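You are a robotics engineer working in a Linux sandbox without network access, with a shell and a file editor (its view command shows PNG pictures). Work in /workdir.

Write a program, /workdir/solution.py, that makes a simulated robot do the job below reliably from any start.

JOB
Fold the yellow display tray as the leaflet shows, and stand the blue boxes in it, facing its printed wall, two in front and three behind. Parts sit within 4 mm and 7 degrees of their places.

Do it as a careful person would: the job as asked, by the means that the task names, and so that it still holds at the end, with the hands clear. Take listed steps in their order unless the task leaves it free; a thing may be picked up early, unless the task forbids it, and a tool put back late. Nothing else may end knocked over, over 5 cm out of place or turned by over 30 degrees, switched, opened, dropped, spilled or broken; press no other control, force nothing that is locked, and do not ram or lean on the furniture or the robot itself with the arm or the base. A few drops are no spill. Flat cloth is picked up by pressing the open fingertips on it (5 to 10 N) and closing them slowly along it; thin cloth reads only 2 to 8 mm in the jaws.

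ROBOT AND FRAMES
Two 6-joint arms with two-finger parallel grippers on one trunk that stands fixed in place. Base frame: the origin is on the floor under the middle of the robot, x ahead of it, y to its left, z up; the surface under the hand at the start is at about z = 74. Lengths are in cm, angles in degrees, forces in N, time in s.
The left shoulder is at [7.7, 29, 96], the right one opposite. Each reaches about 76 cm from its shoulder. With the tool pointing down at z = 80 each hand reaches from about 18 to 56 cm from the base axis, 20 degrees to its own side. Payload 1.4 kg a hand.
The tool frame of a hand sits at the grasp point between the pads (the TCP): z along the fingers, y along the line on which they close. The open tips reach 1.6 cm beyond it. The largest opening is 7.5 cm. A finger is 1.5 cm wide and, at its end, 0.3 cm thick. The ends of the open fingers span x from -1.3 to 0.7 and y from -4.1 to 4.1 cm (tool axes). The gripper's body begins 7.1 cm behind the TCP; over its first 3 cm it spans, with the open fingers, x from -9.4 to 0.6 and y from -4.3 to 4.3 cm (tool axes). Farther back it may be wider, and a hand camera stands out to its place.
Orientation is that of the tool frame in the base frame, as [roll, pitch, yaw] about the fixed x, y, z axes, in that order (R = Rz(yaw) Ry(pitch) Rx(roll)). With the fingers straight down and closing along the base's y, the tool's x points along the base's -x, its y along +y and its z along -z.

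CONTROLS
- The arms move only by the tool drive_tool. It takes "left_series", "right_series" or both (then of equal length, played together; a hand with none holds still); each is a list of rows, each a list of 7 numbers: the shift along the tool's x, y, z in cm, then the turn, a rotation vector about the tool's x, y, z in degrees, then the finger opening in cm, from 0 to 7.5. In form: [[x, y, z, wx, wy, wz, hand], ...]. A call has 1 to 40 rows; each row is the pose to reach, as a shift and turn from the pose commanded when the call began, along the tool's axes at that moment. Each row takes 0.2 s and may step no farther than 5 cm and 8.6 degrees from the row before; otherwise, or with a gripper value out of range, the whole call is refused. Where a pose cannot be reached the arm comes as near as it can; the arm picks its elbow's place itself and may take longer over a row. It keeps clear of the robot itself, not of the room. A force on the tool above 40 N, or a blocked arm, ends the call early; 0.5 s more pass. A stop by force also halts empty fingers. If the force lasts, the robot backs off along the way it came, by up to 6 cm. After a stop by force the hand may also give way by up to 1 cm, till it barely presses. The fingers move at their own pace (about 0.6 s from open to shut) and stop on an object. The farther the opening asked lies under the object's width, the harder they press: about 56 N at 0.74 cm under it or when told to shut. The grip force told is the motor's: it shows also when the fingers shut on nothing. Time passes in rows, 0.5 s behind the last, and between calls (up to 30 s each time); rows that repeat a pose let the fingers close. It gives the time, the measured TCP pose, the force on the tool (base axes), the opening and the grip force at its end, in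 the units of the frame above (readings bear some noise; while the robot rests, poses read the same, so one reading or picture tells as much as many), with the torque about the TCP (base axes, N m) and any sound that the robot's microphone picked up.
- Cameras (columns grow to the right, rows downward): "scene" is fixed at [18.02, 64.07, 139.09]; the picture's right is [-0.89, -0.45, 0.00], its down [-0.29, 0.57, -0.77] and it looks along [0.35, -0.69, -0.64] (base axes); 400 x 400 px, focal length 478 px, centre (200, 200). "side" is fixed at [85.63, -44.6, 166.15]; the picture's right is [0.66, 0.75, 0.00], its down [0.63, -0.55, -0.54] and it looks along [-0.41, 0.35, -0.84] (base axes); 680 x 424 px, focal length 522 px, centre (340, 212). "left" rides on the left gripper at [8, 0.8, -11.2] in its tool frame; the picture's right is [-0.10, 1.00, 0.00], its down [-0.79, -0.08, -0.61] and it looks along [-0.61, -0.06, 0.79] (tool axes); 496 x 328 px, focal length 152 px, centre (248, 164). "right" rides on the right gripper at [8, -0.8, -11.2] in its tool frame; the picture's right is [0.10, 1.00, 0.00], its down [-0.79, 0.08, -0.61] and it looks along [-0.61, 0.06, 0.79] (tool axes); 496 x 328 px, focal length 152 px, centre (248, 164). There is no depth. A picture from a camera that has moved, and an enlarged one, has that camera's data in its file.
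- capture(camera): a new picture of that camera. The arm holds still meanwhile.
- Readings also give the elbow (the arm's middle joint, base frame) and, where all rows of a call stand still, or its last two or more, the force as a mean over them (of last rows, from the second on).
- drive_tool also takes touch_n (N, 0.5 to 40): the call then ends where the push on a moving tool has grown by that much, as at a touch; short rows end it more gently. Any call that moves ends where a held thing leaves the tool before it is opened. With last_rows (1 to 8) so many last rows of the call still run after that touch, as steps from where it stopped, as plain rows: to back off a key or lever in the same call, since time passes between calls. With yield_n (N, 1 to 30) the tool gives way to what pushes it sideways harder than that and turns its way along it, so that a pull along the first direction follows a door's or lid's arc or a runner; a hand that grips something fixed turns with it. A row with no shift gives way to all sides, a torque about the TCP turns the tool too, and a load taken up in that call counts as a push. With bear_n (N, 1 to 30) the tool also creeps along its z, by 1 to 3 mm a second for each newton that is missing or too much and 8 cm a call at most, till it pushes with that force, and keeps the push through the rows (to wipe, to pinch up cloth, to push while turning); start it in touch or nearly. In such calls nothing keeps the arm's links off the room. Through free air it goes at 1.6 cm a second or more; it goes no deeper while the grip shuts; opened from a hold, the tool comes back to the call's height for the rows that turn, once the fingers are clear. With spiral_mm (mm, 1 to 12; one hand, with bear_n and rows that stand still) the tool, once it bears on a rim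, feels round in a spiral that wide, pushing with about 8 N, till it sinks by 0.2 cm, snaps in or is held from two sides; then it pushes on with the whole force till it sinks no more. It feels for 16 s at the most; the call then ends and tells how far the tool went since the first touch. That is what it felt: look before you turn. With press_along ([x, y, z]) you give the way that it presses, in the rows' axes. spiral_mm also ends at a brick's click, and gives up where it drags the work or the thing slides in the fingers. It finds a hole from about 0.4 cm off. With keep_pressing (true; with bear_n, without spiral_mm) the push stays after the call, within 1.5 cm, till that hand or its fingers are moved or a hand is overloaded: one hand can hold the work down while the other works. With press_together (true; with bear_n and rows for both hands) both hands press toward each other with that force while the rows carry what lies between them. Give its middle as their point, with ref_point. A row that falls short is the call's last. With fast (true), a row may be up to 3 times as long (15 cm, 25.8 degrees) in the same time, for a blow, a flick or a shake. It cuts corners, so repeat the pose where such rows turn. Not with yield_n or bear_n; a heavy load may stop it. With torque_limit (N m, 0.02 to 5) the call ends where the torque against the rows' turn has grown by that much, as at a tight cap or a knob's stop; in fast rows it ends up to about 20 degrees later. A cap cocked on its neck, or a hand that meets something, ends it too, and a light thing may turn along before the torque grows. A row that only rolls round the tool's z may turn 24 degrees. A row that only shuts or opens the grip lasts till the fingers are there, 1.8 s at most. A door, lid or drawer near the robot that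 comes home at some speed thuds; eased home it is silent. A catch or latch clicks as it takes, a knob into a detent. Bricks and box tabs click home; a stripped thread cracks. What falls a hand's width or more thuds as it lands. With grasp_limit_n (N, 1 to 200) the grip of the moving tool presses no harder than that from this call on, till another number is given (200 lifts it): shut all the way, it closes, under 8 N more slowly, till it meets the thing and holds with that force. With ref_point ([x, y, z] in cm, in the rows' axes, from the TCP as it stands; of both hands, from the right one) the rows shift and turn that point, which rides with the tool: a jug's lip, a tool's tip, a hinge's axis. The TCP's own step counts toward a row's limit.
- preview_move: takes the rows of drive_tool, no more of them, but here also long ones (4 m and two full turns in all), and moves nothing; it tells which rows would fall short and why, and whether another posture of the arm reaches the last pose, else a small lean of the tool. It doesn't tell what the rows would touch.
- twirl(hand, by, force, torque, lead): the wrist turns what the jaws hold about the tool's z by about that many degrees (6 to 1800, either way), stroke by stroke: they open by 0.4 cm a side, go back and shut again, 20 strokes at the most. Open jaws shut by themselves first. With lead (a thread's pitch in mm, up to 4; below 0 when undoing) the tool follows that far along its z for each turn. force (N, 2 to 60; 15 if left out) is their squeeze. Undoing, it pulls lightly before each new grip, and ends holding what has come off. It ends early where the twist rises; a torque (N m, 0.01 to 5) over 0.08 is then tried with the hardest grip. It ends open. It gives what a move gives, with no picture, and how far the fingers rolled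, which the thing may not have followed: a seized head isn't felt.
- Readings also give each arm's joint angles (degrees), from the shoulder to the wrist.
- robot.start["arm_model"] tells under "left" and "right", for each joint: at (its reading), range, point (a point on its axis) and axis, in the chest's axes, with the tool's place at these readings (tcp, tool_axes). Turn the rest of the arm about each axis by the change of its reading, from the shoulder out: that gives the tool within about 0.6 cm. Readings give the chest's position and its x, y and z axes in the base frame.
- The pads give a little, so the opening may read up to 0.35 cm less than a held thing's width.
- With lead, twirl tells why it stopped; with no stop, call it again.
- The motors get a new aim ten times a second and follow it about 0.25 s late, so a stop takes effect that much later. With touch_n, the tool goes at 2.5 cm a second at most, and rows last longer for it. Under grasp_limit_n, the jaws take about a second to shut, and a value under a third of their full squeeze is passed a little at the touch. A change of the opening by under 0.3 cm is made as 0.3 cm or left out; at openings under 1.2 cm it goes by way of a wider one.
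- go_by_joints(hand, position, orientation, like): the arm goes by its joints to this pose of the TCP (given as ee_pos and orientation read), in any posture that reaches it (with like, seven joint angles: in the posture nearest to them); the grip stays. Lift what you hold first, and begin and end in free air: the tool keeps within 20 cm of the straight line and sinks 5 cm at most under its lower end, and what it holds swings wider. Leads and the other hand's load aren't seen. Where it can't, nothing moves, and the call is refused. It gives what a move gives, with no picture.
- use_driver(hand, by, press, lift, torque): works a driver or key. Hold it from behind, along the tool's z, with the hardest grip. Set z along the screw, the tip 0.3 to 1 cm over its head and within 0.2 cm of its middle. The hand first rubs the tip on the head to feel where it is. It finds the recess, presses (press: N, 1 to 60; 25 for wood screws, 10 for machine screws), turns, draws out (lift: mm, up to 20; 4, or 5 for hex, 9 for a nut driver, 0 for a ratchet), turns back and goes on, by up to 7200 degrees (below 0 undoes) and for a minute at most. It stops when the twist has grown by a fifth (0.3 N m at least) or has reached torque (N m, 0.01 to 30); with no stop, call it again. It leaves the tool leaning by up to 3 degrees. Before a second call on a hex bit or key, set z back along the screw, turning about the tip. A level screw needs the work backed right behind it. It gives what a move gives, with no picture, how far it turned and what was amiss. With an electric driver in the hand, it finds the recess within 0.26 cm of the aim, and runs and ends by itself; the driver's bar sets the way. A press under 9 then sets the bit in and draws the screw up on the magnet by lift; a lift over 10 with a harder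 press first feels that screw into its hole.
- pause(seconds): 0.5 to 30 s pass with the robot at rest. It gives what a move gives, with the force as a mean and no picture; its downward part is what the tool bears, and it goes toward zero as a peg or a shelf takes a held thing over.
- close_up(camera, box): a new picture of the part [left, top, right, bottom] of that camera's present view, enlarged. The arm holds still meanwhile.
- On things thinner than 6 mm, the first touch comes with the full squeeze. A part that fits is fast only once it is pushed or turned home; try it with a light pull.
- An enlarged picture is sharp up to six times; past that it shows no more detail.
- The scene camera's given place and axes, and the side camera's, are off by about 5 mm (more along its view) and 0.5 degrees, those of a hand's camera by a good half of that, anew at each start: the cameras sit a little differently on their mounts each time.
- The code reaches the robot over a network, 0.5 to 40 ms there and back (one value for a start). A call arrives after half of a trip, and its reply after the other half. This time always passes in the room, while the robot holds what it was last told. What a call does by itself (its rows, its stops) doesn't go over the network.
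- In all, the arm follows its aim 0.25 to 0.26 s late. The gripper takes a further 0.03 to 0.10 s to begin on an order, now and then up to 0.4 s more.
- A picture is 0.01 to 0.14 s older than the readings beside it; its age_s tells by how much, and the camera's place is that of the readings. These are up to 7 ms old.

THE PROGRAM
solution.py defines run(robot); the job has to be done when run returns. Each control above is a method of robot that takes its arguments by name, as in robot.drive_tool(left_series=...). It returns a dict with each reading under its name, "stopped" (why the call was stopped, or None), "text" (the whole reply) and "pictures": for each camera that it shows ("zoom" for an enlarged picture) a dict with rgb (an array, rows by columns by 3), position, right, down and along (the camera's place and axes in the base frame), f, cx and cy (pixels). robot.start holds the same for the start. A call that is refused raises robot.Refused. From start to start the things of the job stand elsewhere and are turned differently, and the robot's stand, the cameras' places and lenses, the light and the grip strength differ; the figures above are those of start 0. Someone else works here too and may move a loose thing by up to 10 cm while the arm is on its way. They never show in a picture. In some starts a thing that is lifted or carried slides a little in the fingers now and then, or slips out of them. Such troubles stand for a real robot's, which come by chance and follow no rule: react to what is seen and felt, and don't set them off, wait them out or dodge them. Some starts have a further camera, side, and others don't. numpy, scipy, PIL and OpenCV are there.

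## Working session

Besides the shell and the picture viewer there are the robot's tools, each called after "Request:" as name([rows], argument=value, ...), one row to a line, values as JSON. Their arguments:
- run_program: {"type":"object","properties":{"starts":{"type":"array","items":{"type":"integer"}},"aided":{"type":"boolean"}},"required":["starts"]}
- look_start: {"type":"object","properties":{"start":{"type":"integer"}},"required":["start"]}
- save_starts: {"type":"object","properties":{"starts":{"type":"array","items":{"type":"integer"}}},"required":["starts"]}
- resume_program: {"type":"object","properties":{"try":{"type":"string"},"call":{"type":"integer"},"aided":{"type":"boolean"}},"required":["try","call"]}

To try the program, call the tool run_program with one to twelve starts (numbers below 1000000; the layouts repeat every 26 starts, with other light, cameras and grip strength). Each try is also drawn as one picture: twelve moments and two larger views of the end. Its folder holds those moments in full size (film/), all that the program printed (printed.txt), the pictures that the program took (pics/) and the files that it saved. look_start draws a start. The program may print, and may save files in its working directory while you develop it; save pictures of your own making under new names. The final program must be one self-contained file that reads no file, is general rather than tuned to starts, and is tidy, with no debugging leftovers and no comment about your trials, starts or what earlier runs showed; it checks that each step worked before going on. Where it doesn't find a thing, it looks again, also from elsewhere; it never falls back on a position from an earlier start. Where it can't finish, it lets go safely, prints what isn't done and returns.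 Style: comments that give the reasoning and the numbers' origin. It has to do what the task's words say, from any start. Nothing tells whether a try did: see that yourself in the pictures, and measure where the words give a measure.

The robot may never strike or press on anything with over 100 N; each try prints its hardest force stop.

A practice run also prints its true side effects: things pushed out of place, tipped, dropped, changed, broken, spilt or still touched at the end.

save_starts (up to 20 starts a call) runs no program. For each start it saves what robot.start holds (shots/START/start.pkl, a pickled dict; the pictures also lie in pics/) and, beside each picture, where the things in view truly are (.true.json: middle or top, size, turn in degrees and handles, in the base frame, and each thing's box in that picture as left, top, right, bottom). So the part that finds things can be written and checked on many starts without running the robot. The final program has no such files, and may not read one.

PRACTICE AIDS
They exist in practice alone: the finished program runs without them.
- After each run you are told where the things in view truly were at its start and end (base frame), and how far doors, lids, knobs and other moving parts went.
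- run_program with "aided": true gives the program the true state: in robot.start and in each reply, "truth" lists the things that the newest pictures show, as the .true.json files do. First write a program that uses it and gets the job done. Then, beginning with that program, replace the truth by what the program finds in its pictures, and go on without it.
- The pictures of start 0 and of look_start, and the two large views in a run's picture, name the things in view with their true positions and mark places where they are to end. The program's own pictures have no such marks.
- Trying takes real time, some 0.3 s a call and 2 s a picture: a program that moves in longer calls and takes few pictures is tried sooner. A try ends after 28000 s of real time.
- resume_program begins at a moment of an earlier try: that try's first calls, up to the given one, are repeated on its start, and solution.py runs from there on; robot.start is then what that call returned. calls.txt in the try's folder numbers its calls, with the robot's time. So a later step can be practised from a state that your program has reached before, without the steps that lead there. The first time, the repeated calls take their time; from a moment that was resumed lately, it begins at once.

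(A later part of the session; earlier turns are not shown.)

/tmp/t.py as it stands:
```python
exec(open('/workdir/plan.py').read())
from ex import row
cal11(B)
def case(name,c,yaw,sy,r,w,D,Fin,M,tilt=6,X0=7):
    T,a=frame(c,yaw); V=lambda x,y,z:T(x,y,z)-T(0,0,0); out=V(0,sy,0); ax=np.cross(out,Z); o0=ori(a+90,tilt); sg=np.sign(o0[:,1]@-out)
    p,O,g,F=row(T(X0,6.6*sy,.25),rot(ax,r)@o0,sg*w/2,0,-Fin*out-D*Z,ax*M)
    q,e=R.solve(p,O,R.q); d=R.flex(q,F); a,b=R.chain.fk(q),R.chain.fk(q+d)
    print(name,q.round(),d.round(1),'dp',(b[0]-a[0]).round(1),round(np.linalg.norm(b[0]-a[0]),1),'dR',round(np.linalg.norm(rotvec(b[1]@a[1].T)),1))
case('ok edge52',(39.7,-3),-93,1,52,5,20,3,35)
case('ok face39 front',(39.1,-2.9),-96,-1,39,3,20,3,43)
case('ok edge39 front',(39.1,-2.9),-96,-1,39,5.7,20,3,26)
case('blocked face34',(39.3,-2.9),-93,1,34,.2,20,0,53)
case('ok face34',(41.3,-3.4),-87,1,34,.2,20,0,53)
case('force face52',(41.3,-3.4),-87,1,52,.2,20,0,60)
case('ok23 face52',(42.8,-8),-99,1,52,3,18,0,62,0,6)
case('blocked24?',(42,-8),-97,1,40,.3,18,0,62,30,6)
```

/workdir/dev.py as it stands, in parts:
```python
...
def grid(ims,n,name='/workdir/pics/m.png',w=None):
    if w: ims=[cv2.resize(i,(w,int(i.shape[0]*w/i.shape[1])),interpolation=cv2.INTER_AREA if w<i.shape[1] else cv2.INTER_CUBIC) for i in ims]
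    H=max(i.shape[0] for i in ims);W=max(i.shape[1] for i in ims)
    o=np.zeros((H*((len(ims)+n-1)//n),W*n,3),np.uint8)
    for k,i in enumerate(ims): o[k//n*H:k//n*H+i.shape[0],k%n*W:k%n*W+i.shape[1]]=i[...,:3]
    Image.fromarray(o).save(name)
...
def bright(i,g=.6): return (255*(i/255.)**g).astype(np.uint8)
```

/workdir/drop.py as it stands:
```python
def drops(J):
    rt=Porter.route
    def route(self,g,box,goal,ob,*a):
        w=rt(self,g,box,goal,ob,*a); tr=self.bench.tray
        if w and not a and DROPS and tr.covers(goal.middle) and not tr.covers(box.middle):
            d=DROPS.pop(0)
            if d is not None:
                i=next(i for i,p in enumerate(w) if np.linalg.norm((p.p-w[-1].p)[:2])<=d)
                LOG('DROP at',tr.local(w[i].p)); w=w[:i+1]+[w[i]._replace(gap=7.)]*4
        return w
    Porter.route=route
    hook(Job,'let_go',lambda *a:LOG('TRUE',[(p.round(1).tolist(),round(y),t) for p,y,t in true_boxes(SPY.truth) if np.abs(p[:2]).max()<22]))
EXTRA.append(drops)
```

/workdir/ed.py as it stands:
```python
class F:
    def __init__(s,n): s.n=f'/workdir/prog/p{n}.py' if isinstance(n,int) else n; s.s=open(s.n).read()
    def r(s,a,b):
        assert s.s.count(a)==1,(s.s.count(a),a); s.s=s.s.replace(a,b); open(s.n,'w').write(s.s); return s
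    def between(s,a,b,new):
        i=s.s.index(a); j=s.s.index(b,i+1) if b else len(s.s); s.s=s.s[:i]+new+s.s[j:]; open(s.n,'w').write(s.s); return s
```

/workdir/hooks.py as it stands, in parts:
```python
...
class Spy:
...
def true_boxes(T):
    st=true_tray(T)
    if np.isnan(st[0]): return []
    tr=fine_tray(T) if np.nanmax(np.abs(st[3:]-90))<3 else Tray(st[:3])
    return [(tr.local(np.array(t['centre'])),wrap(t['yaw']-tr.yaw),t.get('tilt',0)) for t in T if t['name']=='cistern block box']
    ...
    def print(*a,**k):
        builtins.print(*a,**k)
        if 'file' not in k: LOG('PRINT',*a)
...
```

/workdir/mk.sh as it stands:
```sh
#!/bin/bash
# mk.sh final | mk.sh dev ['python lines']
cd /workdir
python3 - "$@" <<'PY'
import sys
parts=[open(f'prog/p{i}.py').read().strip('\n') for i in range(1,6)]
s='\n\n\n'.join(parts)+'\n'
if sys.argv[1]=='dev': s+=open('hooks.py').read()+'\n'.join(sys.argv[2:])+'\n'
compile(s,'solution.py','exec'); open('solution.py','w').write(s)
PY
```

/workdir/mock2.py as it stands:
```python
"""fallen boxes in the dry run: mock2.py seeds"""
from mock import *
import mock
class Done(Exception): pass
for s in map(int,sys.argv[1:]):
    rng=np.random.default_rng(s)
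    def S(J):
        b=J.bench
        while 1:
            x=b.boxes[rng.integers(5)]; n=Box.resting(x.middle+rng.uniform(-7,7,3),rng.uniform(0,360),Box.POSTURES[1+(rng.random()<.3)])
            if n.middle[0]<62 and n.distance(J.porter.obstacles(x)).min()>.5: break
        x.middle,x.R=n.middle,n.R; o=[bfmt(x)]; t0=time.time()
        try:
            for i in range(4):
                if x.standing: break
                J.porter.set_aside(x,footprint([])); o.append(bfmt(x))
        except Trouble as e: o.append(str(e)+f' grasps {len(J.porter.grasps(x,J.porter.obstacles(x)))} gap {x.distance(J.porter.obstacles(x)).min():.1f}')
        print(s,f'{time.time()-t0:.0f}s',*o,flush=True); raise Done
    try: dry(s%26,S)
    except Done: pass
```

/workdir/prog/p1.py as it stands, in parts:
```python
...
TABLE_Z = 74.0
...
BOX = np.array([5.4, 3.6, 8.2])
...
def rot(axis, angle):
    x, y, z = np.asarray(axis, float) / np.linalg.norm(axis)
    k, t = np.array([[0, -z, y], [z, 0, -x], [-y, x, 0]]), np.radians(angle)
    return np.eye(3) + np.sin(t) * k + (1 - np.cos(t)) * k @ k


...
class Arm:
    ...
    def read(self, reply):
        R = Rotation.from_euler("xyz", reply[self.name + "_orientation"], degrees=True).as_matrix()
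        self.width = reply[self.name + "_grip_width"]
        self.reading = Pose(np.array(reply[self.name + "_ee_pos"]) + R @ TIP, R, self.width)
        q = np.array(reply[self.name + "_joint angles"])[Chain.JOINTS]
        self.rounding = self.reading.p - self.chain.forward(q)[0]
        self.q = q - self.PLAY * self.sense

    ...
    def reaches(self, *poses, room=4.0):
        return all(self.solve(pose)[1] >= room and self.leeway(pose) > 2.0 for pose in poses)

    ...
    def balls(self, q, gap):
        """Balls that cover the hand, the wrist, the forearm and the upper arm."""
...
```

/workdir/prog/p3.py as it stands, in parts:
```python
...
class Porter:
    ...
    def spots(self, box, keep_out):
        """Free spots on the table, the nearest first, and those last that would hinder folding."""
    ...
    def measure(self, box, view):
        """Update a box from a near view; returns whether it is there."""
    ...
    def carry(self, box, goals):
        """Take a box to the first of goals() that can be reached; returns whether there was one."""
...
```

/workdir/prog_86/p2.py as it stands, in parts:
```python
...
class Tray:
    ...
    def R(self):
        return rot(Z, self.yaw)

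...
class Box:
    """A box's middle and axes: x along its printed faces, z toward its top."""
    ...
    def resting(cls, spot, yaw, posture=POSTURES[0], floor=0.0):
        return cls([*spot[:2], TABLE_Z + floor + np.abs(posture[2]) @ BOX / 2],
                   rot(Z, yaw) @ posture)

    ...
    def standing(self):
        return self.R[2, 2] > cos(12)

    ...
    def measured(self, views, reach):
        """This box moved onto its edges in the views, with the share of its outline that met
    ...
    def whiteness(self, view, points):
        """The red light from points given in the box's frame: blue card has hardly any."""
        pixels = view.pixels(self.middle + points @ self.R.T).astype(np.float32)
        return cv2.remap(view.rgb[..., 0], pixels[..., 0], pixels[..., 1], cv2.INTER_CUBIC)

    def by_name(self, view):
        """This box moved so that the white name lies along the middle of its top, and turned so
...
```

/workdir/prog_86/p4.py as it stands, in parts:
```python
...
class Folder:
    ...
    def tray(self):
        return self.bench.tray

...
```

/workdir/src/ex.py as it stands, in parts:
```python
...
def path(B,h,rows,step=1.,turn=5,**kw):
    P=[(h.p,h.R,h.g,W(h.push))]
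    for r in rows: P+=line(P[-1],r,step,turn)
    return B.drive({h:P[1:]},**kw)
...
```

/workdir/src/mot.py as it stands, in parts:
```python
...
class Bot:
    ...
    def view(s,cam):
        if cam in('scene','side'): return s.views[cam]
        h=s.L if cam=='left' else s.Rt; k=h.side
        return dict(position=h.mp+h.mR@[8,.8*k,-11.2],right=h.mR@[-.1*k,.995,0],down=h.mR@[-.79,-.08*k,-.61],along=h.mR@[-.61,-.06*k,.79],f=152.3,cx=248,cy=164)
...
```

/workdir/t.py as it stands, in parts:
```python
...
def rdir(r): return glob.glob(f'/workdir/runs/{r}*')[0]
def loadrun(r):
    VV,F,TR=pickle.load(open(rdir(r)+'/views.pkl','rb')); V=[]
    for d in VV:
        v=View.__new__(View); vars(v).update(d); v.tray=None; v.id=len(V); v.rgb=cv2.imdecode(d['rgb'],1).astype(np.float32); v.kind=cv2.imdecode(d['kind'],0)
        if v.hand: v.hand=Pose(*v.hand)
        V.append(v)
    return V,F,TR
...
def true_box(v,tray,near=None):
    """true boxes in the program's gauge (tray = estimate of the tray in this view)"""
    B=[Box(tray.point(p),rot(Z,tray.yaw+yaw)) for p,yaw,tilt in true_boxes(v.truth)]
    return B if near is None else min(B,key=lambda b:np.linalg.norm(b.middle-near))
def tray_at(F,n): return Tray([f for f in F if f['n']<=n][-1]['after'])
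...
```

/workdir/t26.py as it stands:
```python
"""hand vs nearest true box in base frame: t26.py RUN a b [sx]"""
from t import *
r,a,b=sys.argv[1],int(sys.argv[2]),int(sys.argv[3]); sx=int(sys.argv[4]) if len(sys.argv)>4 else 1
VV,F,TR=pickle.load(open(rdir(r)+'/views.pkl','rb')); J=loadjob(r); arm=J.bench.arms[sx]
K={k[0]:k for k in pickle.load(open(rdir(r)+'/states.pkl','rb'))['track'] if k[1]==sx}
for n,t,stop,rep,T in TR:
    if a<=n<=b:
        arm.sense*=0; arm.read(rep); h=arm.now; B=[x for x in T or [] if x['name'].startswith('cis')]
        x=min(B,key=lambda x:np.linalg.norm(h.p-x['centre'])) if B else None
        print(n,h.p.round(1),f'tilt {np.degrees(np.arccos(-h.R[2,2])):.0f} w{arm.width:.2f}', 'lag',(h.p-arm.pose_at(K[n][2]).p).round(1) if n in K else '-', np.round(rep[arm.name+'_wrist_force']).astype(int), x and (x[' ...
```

Request:
resume_program(try="086_start61", call=358, aided=true)

```text
start 61: the program ran to its end; ended at 1351 s after 330 calls; force stops 0; side effects: none; picture: runs/091_start61/film.png
truly, at the start (base frame, cm): yellow display tray middle [49.8, 5.2, 74.1], turned -80.0 degrees; cistern block box middle [46.3, 30.6, 78.1], turned -93.0 degrees; cistern block box middle [64.3, 28.0, 78.1], turned -123.0 degrees; cistern block box middle [34.8, -24.1, 78.1], turned 39.0 degrees; cistern block box middle [43.9, -28.1, 78.1], turned -93.0 degrees; cistern block box middle [56.8, -29.7, 78.1], turned -74.0 degrees; yellow display tray right front ear middle [43.0, -10.3, 74.1], turned to 0.0 degrees (shut 90.0, open 0.0); yellow display tray front wall middle [40.4, 3.5, 74.1], turned to 0.0 degrees (shut 90.0, open 0.0); yellow display tray right outer wall middle [52.3, -8.6, 74.1], turned to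 0.0 degrees (shut 90.0, open 0.0); yellow display tray right wall top middle [52.8, -11.5, 74.1], turned to 0.0 degrees (shut 90.0, open 0.0); yellow display tray right inner wall middle [53.3, -14.4, 74.1], turned to 0.0 degrees (shut 90.0, open 0.0); yellow display tray left front ear middle [38.1, 17.4, 74.1], turned to 0.0 degrees (shut 90.0, open 0.0); yellow display tray right back ear middle [61.6, -7.0, 74.1], turned to 0.0 degrees (shut 90.0, open 0.0); yellow display tray back wall middle [59.2, 6.9, 74.1], turned to 0.0 degrees (shut 90.0, open 0.0); yellow display tray left inner wall middle [46.4, 24.8, 74.1], turned to 0.0 degrees (shut 90.0, open 0.0); yellow display tray left outer wall middle [47.4, 19.0, 74.1], turned to 0.0 degrees (shut 90.0, open 0.0)
truly, at the end (base frame, cm): yellow display tray middle [37.2, -1.1, 74.1], turned -94.0 degrees; cistern block box middle [40.3, -1.4, 78.4], turned -93.0 degrees; cistern block box middle [40.7, 5.3, 78.4], turned -94.0 degrees; cistern block box middle [34.4, 2.4, 78.4], turned -94.0 degrees; cistern block box middle [33.9, -4.2, 78.4], turned -94.0 degrees; cistern block box middle [39.9, -8.0, 78.4], turned -94.0 degrees; yellow display tray right wall top middle [36.4, -12.1, 79.5], turned to 87.9 degrees (shut 90.0, open 0.0); yellow display tray right front ear middle [32.6, -11.9, 76.7], turned to 89.6 degrees (shut 90.0, open 0.0); yellow display tray right outer wall middle [36.4, -12.5, 76.8], turned to 89.5 degrees (shut 90.0, open 0.0); yellow display tray right inner wall middle [36.5, -11.7, 76.9], turned to 91.4 degrees (shut 90.0, open 0.0); yellow display tray left wall top middle [37.9, 9.9, 79.5], turned to 89.0 degrees (shut 90.0, open 0.0); yellow display tray left front ear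 middle [34.1, 10.1, 76.7], turned to 89.6 degrees (shut 90.0, open 0.0); yellow display tray right back ear middle [40.3, -12.4, 76.7], turned to 89.6 degrees (shut 90.0, open 0.0); yellow display tray left outer wall middle [37.9, 10.2, 76.8], turned to 89.5 degrees (shut 90.0, open 0.0); yellow display tray left inner wall middle [37.9, 9.5, 76.9], turned to 90.3 degrees (shut 90.0, open 0.0); yellow display tray left back ear middle [41.8, 9.6, 76.7], turned to 89.6 degrees (shut 90.0, open 0.0)
truly, parts that move: yellow display tray right front ear turns from 90 (shut) to 0 (open) degrees: 0 at the start, -41 to 162.7 on the way, 89.6 at the end; yellow display tray front wall turns from 90 (shut) to 0 (open) degrees: 0 at the start, 0 to 150.8 on the way, 89.4 at the end; yellow display tray right outer wall turns from 90 (shut) to 0 (open) degrees: 0 at the start, -0.9 to 92.5 on the way, 89.5 at the end; yellow display tray right wall top turns from 90 (shut) to 0 (open) degrees: 0 at the start, 0 to 89.2 on the way, 87.9 at the end; yellow display tray right inner wall turns from 90 (shut) to 0 (open) degrees: 0 at the start, 0 to 121.2 on the way, 91.4 at the end; yellow display tray left front ear turns from 90 (shut) to 0 (open) degrees: 0 at the start, -41 to 161.5 on the way, 89.6 at the end; yellow display tray right back ear turns from 90 (shut) to 0 (open) degrees: 0 at the start, -34.3 to 155 on the way, 89.6 at the end; yellow display tray back wall turns from 90 (shut) to 0 (open) degrees: 0 at the start, 0 to 148.9 on the way, 89.4 at the end
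standing the boxes in the tray: a box is not in the jaws; looking again
standing the boxes in the tray: a box is not in the jaws; looking again
standing the boxes in the tray: a box is not in the jaws; looking again
standing the boxes in the tray: a box is not in the jaws; looking again
Done: the tray is locked and the five boxes stand in their places.
```

Request:
resume_program(try="086_start63", call=395, aided=true)

```text
start 63: the program ran to its end; ended at 1603 s after 435 calls; force stops 0; side effects: none; picture: runs/092_start63/film.png
truly, at the start (base frame, cm): yellow display tray middle [47.2, -6.9, 74.1], turned -91.0 degrees; cistern block box middle [40.4, 20.1, 78.1], turned -107.0 degrees; cistern block box middle [49.7, 25.2, 78.1], turned -81.0 degrees; cistern block box middle [28.3, -24.8, 78.1], turned -69.0 degrees; cistern block box middle [41.0, -40.0, 78.1], turned -106.0 degrees; cistern block box middle [57.0, -37.3, 78.1], turned -111.0 degrees; yellow display tray left front ear middle [38.1, 7.4, 74.1], turned to 0.0 degrees (shut 90.0, open 0.0); yellow display tray right front ear middle [37.5, -20.8, 74.1], turned to 0.0 degrees (shut 90.0, open 0.0); yellow display tray right wall top middle [46.8, -23.9, 74.1], turned to 0.0 degrees (shut 90.0, open 0.0); yellow display tray right outer wall middle [46.9, -20.9, 74.1], turned to 0.0 degrees (shut 90.0, open 0.0); yellow display tray left outer wall middle [47.6, 7.1, 74.1], turned to 0.0 degrees (shut 90.0, open 0.0); yellow display tray left wall top middle [47.6, 10.1, 74.1], turned to 0.0 degrees (shut 90.0, open 0.0); yellow display tray right inner wall middle [46.7, -26.8, 74.1], turned to 0.0 degrees (shut 90.0, open 0.0); yellow display tray front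 wall middle [37.7, -6.7, 74.1], turned to 0.0 degrees (shut 90.0, open 0.0); yellow display tray left inner wall middle [47.7, 13.0, 74.1], turned to 0.0 degrees (shut 90.0, open 0.0); yellow display tray right back ear middle [56.3, -21.2, 74.1], turned to 0.0 degrees (shut 90.0, open 0.0)
truly, at the end (base frame, cm): yellow display tray middle [34.9, -2.0, 74.1], turned -94.0 degrees; cistern block box middle [37.9, -2.1, 78.4], turned -94.0 degrees; cistern block box middle [37.5, -9.0, 78.4], turned -95.0 degrees; cistern block box middle [32.1, 1.5, 78.4], turned -94.0 degrees; cistern block box middle [31.6, -5.2, 78.4], turned -94.0 degrees; cistern block box middle [38.4, 4.4, 78.4], turned 85.0 degrees; yellow display tray back wall middle [41.8, -2.5, 76.8], turned to 89.5 degrees (shut 90.0, open 0.0); yellow display tray right wall top middle [34.1, -13.0, 79.5], turned to 89.8 degrees (shut 90.0, open 0.0); yellow display tray left wall top middle [35.8, 9.0, 79.5], turned to 89.1 degrees (shut 90.0, open 0.0); yellow display tray front wall middle [28.0, -1.5, 76.8], turned to 89.4 degrees (shut 90.0, open 0.0); yellow display tray right inner wall middle [34.2, -12.6, 76.8], turned to 89.4 degrees (shut 90.0, open 0.0); yellow display tray left inner wall middle [35.7, 8.6, 76.9], turned to 90.2 degrees (shut 90.0, open 0.0); yellow display tray right back ear middle [38.0, -13.3, 76.7], turned to 89.6 degrees (shut 90.0, open 0.0); yellow display tray left back ear middle [39.6, 8.7, 76.7], turned to 89.6 degrees (shut 90.0, open 0.0); yellow display tray right outer wall middle [34.1, -13.3, 76.8], turned to 89.5 degrees (shut 90.0, open 0.0); yellow display tray left outer wall middle [35.8, 9.3, 76.8], turned to 89.5 degrees (shut 90.0, open 0.0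)
truly, parts that move: yellow display tray left front ear turns from 90 (shut) to 0 (open) degrees: 0 at the start, -76.7 to 162.9 on the way, 89.6 at the end; yellow display tray right front ear turns from 90 (shut) to 0 (open) degrees: 0 at the start, -76.7 to 162 on the way, 89.6 at the end; yellow display tray right wall top turns from 90 (shut) to 0 (open) degrees: 0 at the start, -0.3 to 89.9 on the way, 89.8 at the end; yellow display tray right outer wall turns from 90 (shut) to 0 (open) degrees: 0 at the start, -0.1 to 90.8 on the way, 89.5 at the end; yellow display tray left outer wall turns from 90 (shut) to 0 (open) degrees: 0 at the start, -0.1 to 90.6 on the way, 89.5 at the end; yellow display tray left wall top turns from 90 (shut) to 0 (open) degrees: 0 at the start, -0.2 to 93.1 on the way, 89.1 at the end; yellow display tray right inner wall turns from 90 (shut) to 0 (open) degrees: 0 at the start, 0 to 111.1 on the way, 89.4 at the end; yellow display tray front wall turns from 90 (shut) to 0 (open) degrees: 0 at the start, 0 to 160.6 on the way, 89.4 at the end
standing the boxes in the tray: a box is not in the jaws; looking again
standing the boxes in the tray: a box is not in the jaws; looking again
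standing the boxes in the tray: a box is not in the jaws; looking again
standing the boxes in the tray: a box is not in the jaws; looking again
standing the boxes in the tray: a box in the tray is not where it was; looking again
standing the boxes in the tray: a box in the tray is not where it was; looking again
standing the boxes in the tray: a box in the tray is not where it was; looking again
standing the boxes in the tray: a box in the tray is not where it was; looking again
```

```bash
cd /workdir; for r in 091 092; do grep -h "TRUE\|DROP\|PRINT\|boxes \[\|Error" runs/$r*/out.txt | sed 's/standing the boxes in the tray: //; s/; looking again//' | cut -c1-180 | head -24; echo; done
```

```text
 384   779 DROP at [ 6.39  3.05 14.4 ]
 389   790 PRINT a box is not in the jaws
 389   790 TRUE [([6.1, 2.7, 4.4], 1, 0)]
 405   821 boxes [52.9 -37.9 4.1 y169 r4.5] [34.9 -43.9 4.1 y154 r4.7] [28.9 31.0 4.1 y3 r5.0] [64.3 28.9 4.1 y-125 r1.0] [39.8 -6.9 4.3 y-91 r0.6]
 430   866 DROP at [-2.37  2.03 17.21]
 436   881 PRINT a box is not in the jaws
 436   881 TRUE [([-3.0, 2.8, 4.4], 0, 0), ([6.7, 3.1, 4.4], 0, 0)]
 452   910 boxes [52.9 -37.9 4.1 y169 r4.5] [34.9 -43.9 4.1 y154 r4.7] [64.3 28.9 4.1 y-125 r1.0] [40.5 2.2 4.3 y-94 r0.7] [40.3 -7.5 4.3 y-93 r0.3]
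 537  1058 DROP at [-14.57   6.77  14.32]
 542  1070 PRINT a box is not in the jaws
 542  1070 TRUE [([0.1, 3.1, 4.4], 1, 0), ([-15.0, 4.8, 4.1], 24, 0), ([6.7, 3.1, 4.4], 0, 0)]
 558  1098 boxes [52.9 -37.9 4.1 y169 r4.5] [34.9 -43.9 4.1 y154 r4.7] [40.5 -0.9 4.3 y-93 r0.7] [40.3 -7.5 4.3 y-93 r1.0] [42.9 14.0 4.1 y-69 r2.8]
 564  1114 DROP at [-8.08  3.31 14.33]
 569  1126 PRINT a box is not in the jaws
 569  1126 TRUE [([-0.0, 3.1, 4.4], 1, 0), ([-5.8, 4.6, 4.4], 2, 0), ([6.7, 3.1, 4.4], 0, 0)]
 585  1156 boxes [52.9 -37.9 4.1 y169 r4.5] [34.9 -43.9 4.1 y154 r4.7] [40.5 -0.8 4.3 y-92 r0.6] [40.2 -7.5 4.3 y-93 r0.6] [42.2 4.9 4.4 y-91 r3.1]
 688  1351 PRINT Done: the tray is locked and the five boxes stand in their places.

 403   801 DROP at [-2.77 10.94 14.4 ]
 409   814 PRINT a box is not in the jaws
 409   814 TRUE [([-2.4, 11.2, 4.1], 30, 0)]
 425   843 boxes [58.2 -36.5 4.1 y-110 r1.4] [60.4 23.5 4.1 y-6 r4.8] [45.4 -44.2 4.1 y162 r3.7] [36.5 -47.2 4.1 y151 r3.1] [46.9 0.2 4.1 y-64 r3.1]
 471   930 DROP at [-3.99  6.49 14.46]
 476   943 PRINT a box is not in the jaws
 476   943 TRUE [([-4.8, 1.3, 2.1], -1, 90), ([6.8, 3.1, 4.4], -1, 0)]
 492   972 boxes [58.2 -36.5 4.1 y-110 r1.4] [45.4 -44.2 4.1 y162 r3.7] [36.5 -47.2 4.1 y151 r3.1] [38.3 -8.4 4.3 y-94 r1.0] [37.4 3.3 2.1 y-94 LYING]
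 512  1013 PRINT a box is not in the jaws
 512  1013 TRUE [([-15.6, 1.1, 4.1], 88, 0), ([6.8, 3.1, 4.4], -1, 0)]
 531  1047 boxes [58.2 -36.5 4.1 y-110 r1.4] [45.4 -44.2 4.1 y162 r3.7] [36.5 -47.2 4.1 y151 r3.1] [38.3 -8.4 4.3 y-95 r1.0] [37.6 13.9 4.1 y-5 r2.6]
 569  1118 DROP at [-3.74  4.45 17.21]
 574  1131 PRINT a box is not in the jaws
 574  1131 TRUE [([-0.1, 3.0, 4.4], 0, 0), ([6.8, 3.1, 4.4], -1, 0), ([-13.1, 16.3, 4.1], 89, 180)]
 590  1160 boxes [45.4 -44.2 4.1 y162 r3.7] [36.5 -47.2 4.1 y151 r3.1] [38.6 -1.5 4.3 y-93 r1.0] [38.3 -8.4 4.3 y-94 r0.6] [52.6 10.7 4.1 y175]
 658  1296 PRINT a box in the tray is not where it was
 658  1296 TRUE [([-0.1, 3.0, 4.4], 0, 0), ([6.8, 3.1, 4.4], -1, 0), ([-3.3, -3.1, 4.4], 0, 0), ([3.4, -3.1, 4.4], 0, 0), ([-6.7, 3.1, 4.4], 179, 180)]
 702  1372 boxes [32.8 2.0 4.3 y-94 r1.0] [38.5 -1.5 4.3 y-94 r0.3] [32.3 -4.7 4.3 y-94 r1.0] [38.3 -8.4 4.3 y-94 r0.8] [39.1 5.0 4.3 y-95]
 705  1381 PRINT a box in the tray is not where it was
 705  1381 TRUE [([-0.1, 3.0, 4.4], 0, 0), ([6.8, 3.1, 4.4], -1, 0), ([-3.3, -3.1, 4.4], 0, 0), ([3.4, -3.1, 4.4], 0, 0), ([-6.7, 3.1, 4.4], 179, 180)]
 749  1456 boxes [32.8 2.0 4.3 y-94 r1.0] [38.6 -1.6 4.3 y-93 r0.2] [32.3 -4.7 4.3 y-94 r1.0] [38.1 -8.4 4.3 y86 r0.3] [39.1 5.0 4.3 y-95]
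 752  1465 PRINT a box in the tray is not where it was
 752  1465 TRUE [([-0.1, 3.0, 4.4], 0, 0), ([6.8, 3.1, 4.4], -1, 0), ([-3.3, -3.1, 4.4], 0, 0), ([3.4, -3.1, 4.4], 0, 0), ([-6.7, 3.1, 4.4], 179, 180)]
 796  1540 boxes [32.8 2.0 4.3 y-94 r1.0] [38.5 -1.5 4.3 y-93 r1.0] [32.3 -4.7 4.3 y-94 r0.9] [38.3 -8.4 4.3 y-95 r0.9] [39.1 5.0 4.3 y-94]
```

```bash
cd /workdir; export OMP_NUM_THREADS=1 OPENBLAS_NUM_THREADS=1; sed -n '/^ 492/,/^ 512/p;/^ 590/,/^ 660/p' runs/092*/out.txt | grep -v "measure True \[ *[-0-9.]* *-\?[23]\.[0-9]* *\] .* r[1-9]" | cut -c1-130; python3 t26.py 092 497 514 -1 | cut -c1-120; python3 - <<'E'
import sys; sys.path.insert(0,'/workdir')
from t import *
V,F,TR=loadrun('092'); W=[v for v in V if 630<v.n<=658]
grid([bright(v.rgb,.8) for v in W[:4]],2); print([(v.id,v.n) for v in W])
E
```

```text
 492   972 boxes [58.2 -36.5 4.1 y-110 r1.4] [45.4 -44.2 4.1 y162 r3.7] [36.5 -47.2 4.1 y151 r3.1] [38.3 -8.4 4.3 y-94 r1.0] [37.4
 495   980    v25 measure True [-4.91  1.57] -0.6 r0.0 true [-4.81  1.32] -0.8 tilt 90
 495   980 carry [37.4 3.3 2.1 y-94 LYING]
 495   980 carry [37.4 3.3 2.1 y-94 LYING]
 498   988    v26 measure True [-4.81  1.41] -1.1 r0.0 true [-4.8   1.33] -0.8 tilt 90
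 511  1011    settle l 0.25 5 -> [ 0.28 -0.04  0.61]
 512  1013    TEXT left hand out of reach, approached as far as the arm can: row 1 (row 1: the arm can't take that pose from this 
 590  1160 boxes [45.4 -44.2 4.1 y162 r3.7] [36.5 -47.2 4.1 y151 r3.1] [38.6 -1.5 4.3 y-93 r1.0] [38.3 -8.4 4.3 y-94 r0.6] [52.6 1
 593  1169 carry [52.6 10.7 4.1 y175]
 593  1169 carry [52.6 10.7 4.1 y175]
 603  1191    v52 held left w5.4 t15 [ 0.   -0.1   0.17] err [ 0.    0.16 -0.17] true tilt 180
 608  1197 carry [49.9 12.9 4.1 y-21]
 616  1211    v55 held left w3.6 t15 [-0.05 -0.    0.08] err [-0.04  0.09 -0.03] true tilt 180
 623  1224    settle l 0.08 5 -> [ 0.03  0.09 -0.04]
 627  1231    v56 measure True [-6.78  3.06] -0.3 r0.0 true [-6.75  3.07] 179.2 tilt 180
 627  1231 carry [45.4 -44.2 4.1 y162 r3.7]
 638  1254    settle r 0.08 0 -> [-0.04  0.    0.01]
 642  1261    v59 measure True [-6.8  3.1] -1.1 r0.0 true [-6.75  3.07] 179.2 tilt 180
 642  1261 carry [36.5 -47.2 4.1 y151 r3.1]
 654  1286    settle r 0.08 2 -> [-0.05  0.07 -0.04]
 658  1296    v62 measure False [-6.8  3.1] -1.1 r0.0 true [-6.75  3.07] 179.2 tilt 180
 658  1296 PRINT standing the boxes in the tray: a box in the tray is not where it was; looking again
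 658  1296 TRUE [([-0.1, 3.0, 4.4], 0, 0), ([6.8, 3.1, 4.4], -1, 0), ([-3.3, -3.1, 4.4], 0, 0), ([3.4, -3.1, 4.4], 0, 0), ([-6.7, 
 658  1296 LET GO
 702  1372 boxes [32.8 2.0 4.3 y-94 r1.0] [38.5 -1.5 4.3 y-94 r0.3] [32.3 -4.7 4.3 y-94 r1.0] [38.3 -8.4 4.3 y-94 r0.8] [39.1 5.0 
 705  1381    v83 measure True [-0.16  2.91] 0.4 r0.3 true [-0.12  2.96] 0.2
 705  1381    v83 measure False [-6.72  3.04] -0.9 r0.0 true [-6.75  3.07] 179.2 tilt 180
 705  1381 PRINT standing the boxes in the tray: a box in the tray is not where it was; looking again
 705  1381 TRUE [([-0.1, 3.0, 4.4], 0, 0), ([6.8, 3.1, 4.4], -1, 0), ([-3.3, -3.1, 4.4], 0, 0), ([3.4, -3.1, 4.4], 0, 0), ([-6.7, 
 705  1381 LET GO
 749  1456 boxes [32.8 2.0 4.3 y-94 r1.0] [38.6 -1.6 4.3 y-93 r0.2] [32.3 -4.7 4.3 y-94 r1.0] [38.1 -8.4 4.3 y86 r0.3] [39.1 5.0 4
 752  1465    v104 measure True [6.74 3.09] -0.9 r0.6 true [6.79 3.07] -0.8
 752  1465    v104 measure False [-6.71  3.04] -1.6 r0.0 true [-6.75  3.07] 179.2 tilt 180
 752  1465 PRINT standing the boxes in the tray: a box in the tray is not where it was; looking again
 752  1465 TRUE [([-0.1, 3.0, 4.4], 0, 0), ([6.8, 3.1, 4.4], -1, 0), ([-3.3, -3.1, 4.4], 0, 0), ([3.4, -3.1, 4.4], 0, 0), ([-6.7, 
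 752  1465 LET GO
 796  1540 boxes [32.8 2.0 4.3 y-94 r1.0] [38.5 -1.5 4.3 y-93 r1.0] [32.3 -4.7 4.3 y-94 r0.9] [38.3 -8.4 4.3 y-95 r0.9] [39.1 5.0 
 799  1550    v125 measure True [-6.84  3.38] 10.2 r0.0 true [-6.75  3.07] 179.2 tilt 180
 799  1550 carry [39.4 5.1 4.3 y-83]
 799  1550 carry [39.4 5.1 4.3 y-83]
 802  1557    v126 measure True [-6.29  3.16] 1.1 r0.0 true [-6.75  3.07] 179.2 tilt 180
 808  1568    v127 held left w3.6 t0 [0. 0. 0.] err [ 0.25  0.45 -0.04] true tilt 180
 813  1574 carry [39.0 14.7 4.1 y-27]
 821  1587    v130 held left w3.6 t0 [0. 0. 0.] err [-0.09  0.13  0.03] true tilt 179
 826  1596    settle l 0.08 3 -> [-0.03  0.03 -0.03]
 830  1603    v131 measure False [-6.65  3.05] 0.0 r0.0 true [-6.64  2.98] 179.2 tilt 180
 830  1603 PRINT standing the boxes in the tray: a box in the tray is not where it was; looking again
 830  1603 TRUE [([-0.1, 3.0, 4.4], 0, 0), ([6.8, 3.1, 4.4], -1, 0), ([-3.3, -3.1, 4.4], 0, 0), ([3.4, -3.1, 4.4], 0, 0), ([-6.6, 
 830  1603 LET GO
 830  1603   File "solution.py", line 1959, in until     self.let_go()   File "solution.py", line 2103, in g     r=f(*a,**k)   Fil
 830  1603 END cpu 38
497 [37.4  3.3 85.3] tilt 30 w7.49 lag [-0.1  0.  -0.2] [0 0 1] ([36.6, 2.7, 76.1], -95.0, 90) 
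499 [37.3  3.2 78.9] tilt 30 w6.40 lag [-0.  -0.  -0.1] [0 0 1] ([36.6, 2.7, 76.1], -95.0, 90) 
500 [37.3  3.3 75.1] tilt 30 w6.40 lag [-0.   0.1 -0. ] [ 0 -1  3] ([36.6, 2.7, 76.1], -95.0, 90) 
501 [37.3  3.2 75.1] tilt 30 w5.38 lag [-0.1  0.  -0. ] [0 0 4] ([36.6, 2.8, 76.1], -95.0, 90) 
502 [37.5  3.3 83.9] tilt 30 w5.38 lag - [-1  1 -4] ([36.7, 2.7, 84.8], -95.0, 90) 
503 [37.7 13.7 81. ] tilt 60 w5.38 lag - [ 1  0 -1] ([37.2, 14.1, 81.0], -5.0, 0) 
505 [37.8 13.8 80.6] tilt 60 w5.38 lag - [ 1  1 -1] ([37.2, 14.1, 80.6], -5.0, 0) 
506 [38.2 13.7 78.7] tilt 60 w5.38 lag - [-5  0  5] ([37.6, 14.1, 78.7], -5.0, 0) 
507 [38.1 13.6 78.9] tilt 61 w5.38 lag - [-6  0  7] ([37.4, 14.0, 79.0], -5.0, 2) 
508 [38.  13.7 79. ] tilt 61 w5.38 lag - [-4  0  8] ([37.3, 14.0, 79.0], -5.0, 2) 
509 [37.9 13.6 78.9] tilt 61 w5.38 lag - [-7 -2 11] ([37.2, 13.9, 79.0], -5.0, 2) 
510 [37.9 13.6 78.9] tilt 61 w5.38 lag - [-8 -2 12] ([37.2, 13.9, 79.0], -5.0, 2) 
511 [37.9 13.5 78.9] tilt 61 w5.38 lag - [-8 -1 13] ([37.3, 13.8, 79.0], -5.0, 2) 
512 [37.8 13.5 79. ] tilt 61 w7.49 lag - [0 0 1] ([37.2, 13.5, 78.1], -6.0, 0) 
513 [38.1 13.5 79.5] tilt 64 w7.49 lag [0.4 0.1 0.5] [-4 -1  2] ([37.2, 13.5, 78.1], -6.0, 0) 
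514 [38.4 13.6 80.1] tilt 67 w7.49 lag [0.3 0.2 0.6] [-3 -1  4] ([37.2, 13.5, 78.1], -6.0, 0) 
[(58, 636), (59, 642), (60, 644), (61, 650), (62, 658)]
```

View /workdir/pics/m.png

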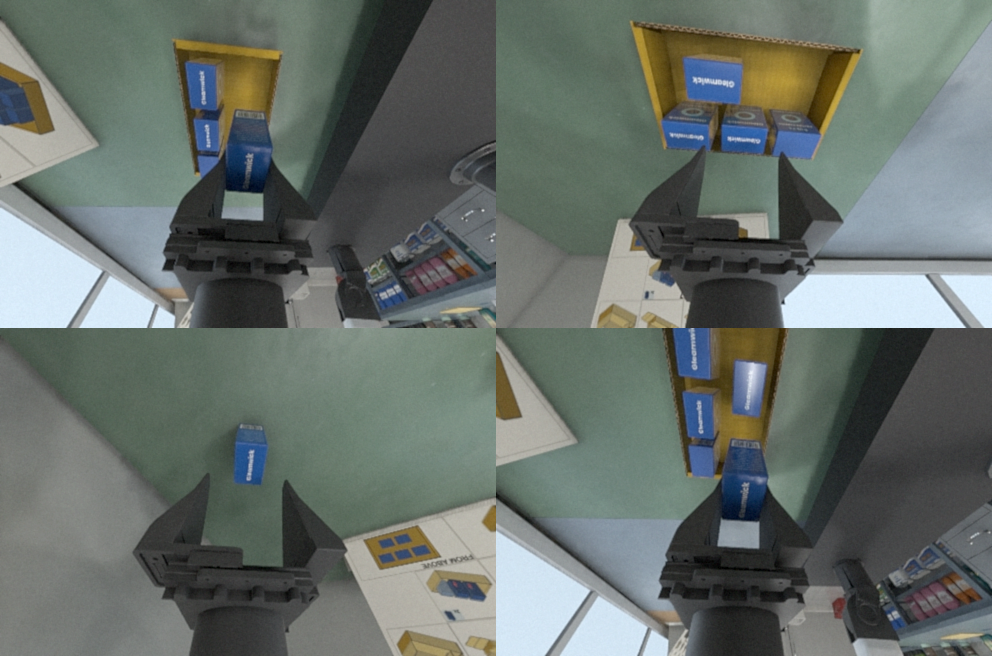

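```bash
cd /workdir; export OMP_NUM_THREADS=1 OPENBLAS_NUM_THREADS=1; python3 - <<'E'
import sys; sys.path.insert(0,'/workdir')
from ed import F
f=F(2)
f.r('''    def by_print(self, view):
''','''    def name_contrast(self, view):
        """How much lighter than its sides the middle of the upper end is; only the top has a name."""
        x, y = np.meshgrid(np.arange(-1.6, 1.61, 0.1), np.arange(-1.4, 1.41, 0.1))
        rows = self.whiteness(view, np.dstack([x, y, np.full_like(x, BOX[2] / 2)])).mean(1)
        return (rows[7:-7] - (rows[:-14] + rows[14:]) / 2).max()

    def by_print(self, view):
''')
f=F(3)
f.between('    def measure(self','    def approach','''    def measure(self, box, view):
        """Update a box from a near view; returns whether it is there."""
        box.looks += 1
        view.tray = self.bench.tray if self.bench.tray.closed else None
        if box.R[2, 2] < -0.5:  # whether it stands on its head is judged anew
            box.R = box.R @ rot(X, 180)
        seen = box.measured([view], 1.2)
        named = box.standing and (seen.share > 0.4 and seen.by_name(view) or box.by_name(view))
        if not named and seen.share < 0.55:
            return False
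        seen = named or (seen if box.standing else seen.by_print(view))
        if box.standing and not seen.read and seen.name_contrast(view) < 4:
            seen.R = seen.R @ rot(X, 180)
        box.middle, box.R, box.read = seen.middle, seen.R, seen.read
        return True

''')
f.r('''        """Places where a fallen box would stand. After them come places where it would lie across
        an arm's direction, which is how the wrist has most room to stand it up next."""
''','''        """Places for a fallen box, a quarter turn nearer to standing. After them come places where
        it would lie across an arm's direction, which gives the wrist most room for that turn."""
''')
f.r('''        upright = rot(np.cross(top, Z), 90) @ box.R
        for spot, turn in itertools.product(spots[:60], (0, 45, -45, 90, -90)):
            yield Box.resting(spot, turn, upright)
''','''        axes = [np.cross(top, Z)] if top[2] > -0.5 else [*box.R.T[:2], *-box.R.T[:2]]
        for spot, turn, axis in itertools.product(spots[:60], (0, 45, -45, 90, -90), axes):
            yield Box.resting(spot, turn, rot(axis, 90) @ box.R)
''')
f.r('''        places = self.waiting_places if box.standing else self.places_for_fallen
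        if not self.carry(box, lambda: places(box, keep_out)):
''','''        def places():
            return (self.waiting_places if box.standing else self.places_for_fallen)(box, keep_out)

        if not self.carry(box, places):
''')
f.r('''        """The balls fit the fingers' ends closely, but leave the corners of the rest uncovered."""
''','''        """The balls fit the fingers' ends closely. They leave the gripper's corners uncovered, and
        2.4 cm of the camera's housing, which is the last ball."""
''')
f.r('''        return ((balls[:, 2] - balls[:, 3]).min() > TABLE_Z + 0.2
                and arm.reaches(pose)
''','''        heights = balls[:, 2] - balls[:, 3] - TABLE_Z
        return (heights.min() > 0.2 and heights[-1] > 2.4 and arm.reaches(pose)
''')
f.r('(50, 40, 60, 90, 75, 105, 120, 135)','(45, 52, 38, 90, 75, 105, 60, 120, 135)')
E
cat > /tmp/a.py <<'E'
import sys,re; sys.path.insert(0,'/workdir')
from t import *
for r in ['092']+[d[5:] for d in sorted(glob.glob('runs/086*'))]:
    V,F,TR=loadrun(r); o=open(rdir(r)+'/out.txt').read(); up=[];dn=[]
    for v in V:
        if v.hand.p[2]>88 or not [f for f in F if f['n']<=v.n]: continue
        tr=tray_at(F,v.n)
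        for b,tb in zip(true_box(v,tr),true_boxes(v.truth)):
            if np.linalg.norm((b.middle-v.hand.p)[:2])<2 and b.middle[2]<78.6 and tb[2] in(0,180):
                s=b.measured([v],1.2)
                if s.share>.55: (dn if tb[2] else up).append(round(float(s.name_contrast(v)),1))
    print(r,len(up),sorted(up)[:4],dn)
E
python3 /tmp/a.py; sed -i 's/Box.POSTURES\[1+(rng.random()<.3)\]/rot(X,180) if s>=100 else Box.POSTURES[1+(rng.random()<.3)]/; s/range(4)/range(5)/' mock2.py;  (python3 mock2.py $(seq 0 39) & python3 mock2.py $(seq 100 119); wait) 2>&1 | sed 's/ LYING/L/g' | grep -v "4.1 y[-0-9]* r...\]$" | cut -c1-200
```

```text
092 25 [71.7, 72.7, 72.8, 78.0] [0.2, 0.3, 0.7, 0.8, 0.6, 1.0]
086_start58 30 [56.0, 60.9, 64.5, 74.2] []
086_start59 30 [61.8, 65.8, 77.3, 79.0] []
086_start61 21 [70.1, 82.8, 84.9, 85.5] []
086_start62 24 [58.2, 58.8, 64.7, 66.6] []
086_start63 23 [57.8, 60.2, 65.9, 72.7] []
086_start65 15 [70.8, 71.7, 75.0, 96.8] []
086_start66 21 [38.6, 51.1, 67.7, 70.9] []
086_start68 20 [57.0, 69.1, 72.1, 72.5] []
086_start70 19 [57.6, 72.6, 77.9, 80.2] []
104 0s [49.0 -34.3 4.1 y135L r1.0] a box cannot be moved from where it is grasps 0 gap 4.7
7 0s [41.6 -17.3 1.8 y168L r1.0] a box cannot be moved from where it is grasps 0 gap 1.2
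113 0s [59.4 23.1 4.1 y165L] a box cannot be moved from where it is grasps 0 gap 9.6
17 0s [59.9 -19.3 2.7 y6L r1.0] a box cannot be moved from where it is grasps 0 gap 8.1
18 0s [61.1 -40.5 1.8 y-11L r1.0] a box cannot be moved from where it is grasps 0 gap 7.4
116 5s [60.6 40.4 4.1 y-177L r1.0] a box cannot be moved from where it is grasps 1 gap 19.7
```

```bash
cd /workdir; export OMP_NUM_THREADS=1 OPENBLAS_NUM_THREADS=1; python3 - <<'E'
import sys; sys.path.insert(0,'/workdir')
from ed import F
F(3).r("seen.name_contrast(view) < 4:","seen.name_contrast(view) < 6:  # a name gives 40 or more")
E
(python3 mock.py $(seq 0 12) & python3 mock.py $(seq 13 25); wait) > /tmp/m.txt; grep -c END /tmp/m.txt; grep "FAIL\|!" /tmp/m.txt | cut -c1-300; ./mk.sh dev "$(cat drop.py)" 'MAXGO=7' 'MAXCARRY=30' 'RESUME=[("092",590),("086_start65",409),("086_start68",392)]' 'DROPS=[]' 'EXTRA.append(lambda J: DROPS.extend({590:[None,8,3],409:[None,None,None,6,10,4],392:[5,None,12,None,7]}[RESUME[1]]))'; grep -c . runs/092*/calls.txt; grep "^590" runs/092*/calls.txt
```

```text
26
830
590 1160.1 s capture
```

Request:
resume_program(try="092_start63", call=590, aided=true)

```text
start 63: the program crashed; ended at 1160 s after 0 calls; force stops 0; side effects: none; picture: runs/093_start63/film.png
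truly, at the start (base frame, cm): yellow display tray middle [47.2, -6.9, 74.1], turned -91.0 degrees; cistern block box middle [40.4, 20.1, 78.1], turned -107.0 degrees; cistern block box middle [49.7, 25.2, 78.1], turned -81.0 degrees; cistern block box middle [28.3, -24.8, 78.1], turned -69.0 degrees; cistern block box middle [41.0, -40.0, 78.1], turned -106.0 degrees; cistern block box middle [57.0, -37.3, 78.1], turned -111.0 degrees; yellow display tray left front ear middle [38.1, 7.4, 74.1], turned to 0.0 degrees (shut 90.0, open 0.0); yellow display tray right front ear middle [37.5, -20.8, 74.1], turned to 0.0 degrees (shut 90.0, open 0.0); yellow display tray right wall top middle [46.8, -23.9, 74.1], turned to 0.0 degrees (shut 90.0, open 0.0); yellow display tray right outer wall middle [46.9, -20.9, 74.1], turned to 0.0 degrees (shut 90.0, open 0.0); yellow display tray left outer wall middle [47.6, 7.1, 74.1], turned to 0.0 degrees (shut 90.0, open 0.0); yellow display tray left wall top middle [47.6, 10.1, 74.1], turned to 0.0 degrees (shut 90.0, open 0.0); yellow display tray right inner wall middle [46.7, -26.8, 74.1], turned to 0.0 degrees (shut 90.0, open 0.0); yellow display tray front wall middle [37.7, -6.7, 74.1], turned to 0.0 degrees (shut 90.0, open 0.0); yellow display tray left inner wall middle [47.7, 13.0, 74.1], turned to 0.0 degrees (shut 90.0, open 0.0); yellow display tray right back ear middle [56.3, -21.2, 74.1], turned to 0.0 degrees (shut 90.0, open 0.0)
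truly, at the end (base frame, cm): yellow display tray middle [34.9, -2.0, 74.1], turned -94.0 degrees; cistern block box middle [37.9, -2.1, 78.4], turned -94.0 degrees; cistern block box middle [37.5, -9.0, 78.4], turned -95.0 degrees; cistern block box middle [35.1, -47.7, 78.1], turned 151.0 degrees; cistern block box middle [44.1, -44.8, 78.1], turned 161.0 degrees; cistern block box middle [52.2, 9.9, 78.1], turned -5.0 degrees; yellow display tray back wall middle [41.8, -2.5, 76.8], turned to 89.5 degrees (shut 90.0, open 0.0); yellow display tray left wall top middle [35.8, 9.0, 79.5], turned to 89.1 degrees (shut 90.0, open 0.0); yellow display tray right wall top middle [34.1, -13.0, 79.5], turned to 89.8 degrees (shut 90.0, open 0.0); yellow display tray front wall middle [28.0, -1.5, 76.8], turned to 89.4 degrees (shut 90.0, open 0.0); yellow display tray left inner wall middle [35.7, 8.6, 76.9], turned to 90.2 degrees (shut 90.0, open 0.0); yellow display tray right inner wall middle [34.2, -12.6, 76.8], turned to 89.4 degrees (shut 90.0, open 0.0); yellow display tray left outer wall middle [35.8, 9.3, 76.8], turned to 89.5 degrees (shut 90.0, open 0.0); yellow display tray right outer wall middle [34.1, -13.3, 76.8], turned to 89.5 degrees (shut 90.0, open 0.0); yellow display tray left front ear middle [31.9, 9.3, 76.7], turned to 89.6 degrees (shut 90.0, open 0.0); yellow display tray right front ear middle [30.3, -12.7, 76.7], turned to 89.6 degrees (shut 90.0, open 0.0)
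truly, parts that move: yellow display tray left front ear turns from 90 (shut) to 0 (open) degrees: 0 at the start, 0 to 89.6 on the way, 89.6 at the end; yellow display tray right front ear turns from 90 (shut) to 0 (open) degrees: 0 at the start, 0 to 89.6 on the way, 89.6 at the end; yellow display tray right wall top turns from 90 (shut) to 0 (open) degrees: 0 at the start, 0 to 89.8 on the way, 89.8 at the end; yellow display tray right outer wall turns from 90 (shut) to 0 (open) degrees: 0 at the start, 0 to 89.5 on the way, 89.5 at the end; yellow display tray left outer wall turns from 90 (shut) to 0 (open) degrees: 0 at the start, 0 to 89.5 on the way, 89.5 at the end; yellow display tray left wall top turns from 90 (shut) to 0 (open) degrees: 0 at the start, 0 to 89.1 on the way, 89.1 at the end; yellow display tray right inner wall turns from 90 (shut) to 0 (open) degrees: 0 at the start, 0 to 89.4 on the way, 89.4 at the end; yellow display tray front wall turns from 90 (shut) to 0 (open) degrees: 0 at the start, 0 to 89.4 on the way, 89.4 at the end
Traceback (most recent call last):
  File "solution.py", line 2132, in run
    S=pickle.load(open(glob.glob(f'/workdir/runs/{RESUME[0]}*')[0]+'/states.pkl','rb'))[RESUME[1]]
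      ~~~~~~~~~~~~~~~~~~~~~~~~~~~~~~~~~~~~~~~~~~~~~~~~~~~~~~~~~~~~~~~~~~~~~~~~~~~~~~~~~^^^^^^^^^^^
KeyError: 590
```

```bash
cd /workdir; for r in 093; do grep -h "TRUE\|DROP\|PRINT\|LYING\|Error" runs/$r*/out.txt | sed 's/standing the boxes in the tray: //; s/; looking again//' | cut -c1-180 | head -24; echo; done
```

```text
(no output)
```

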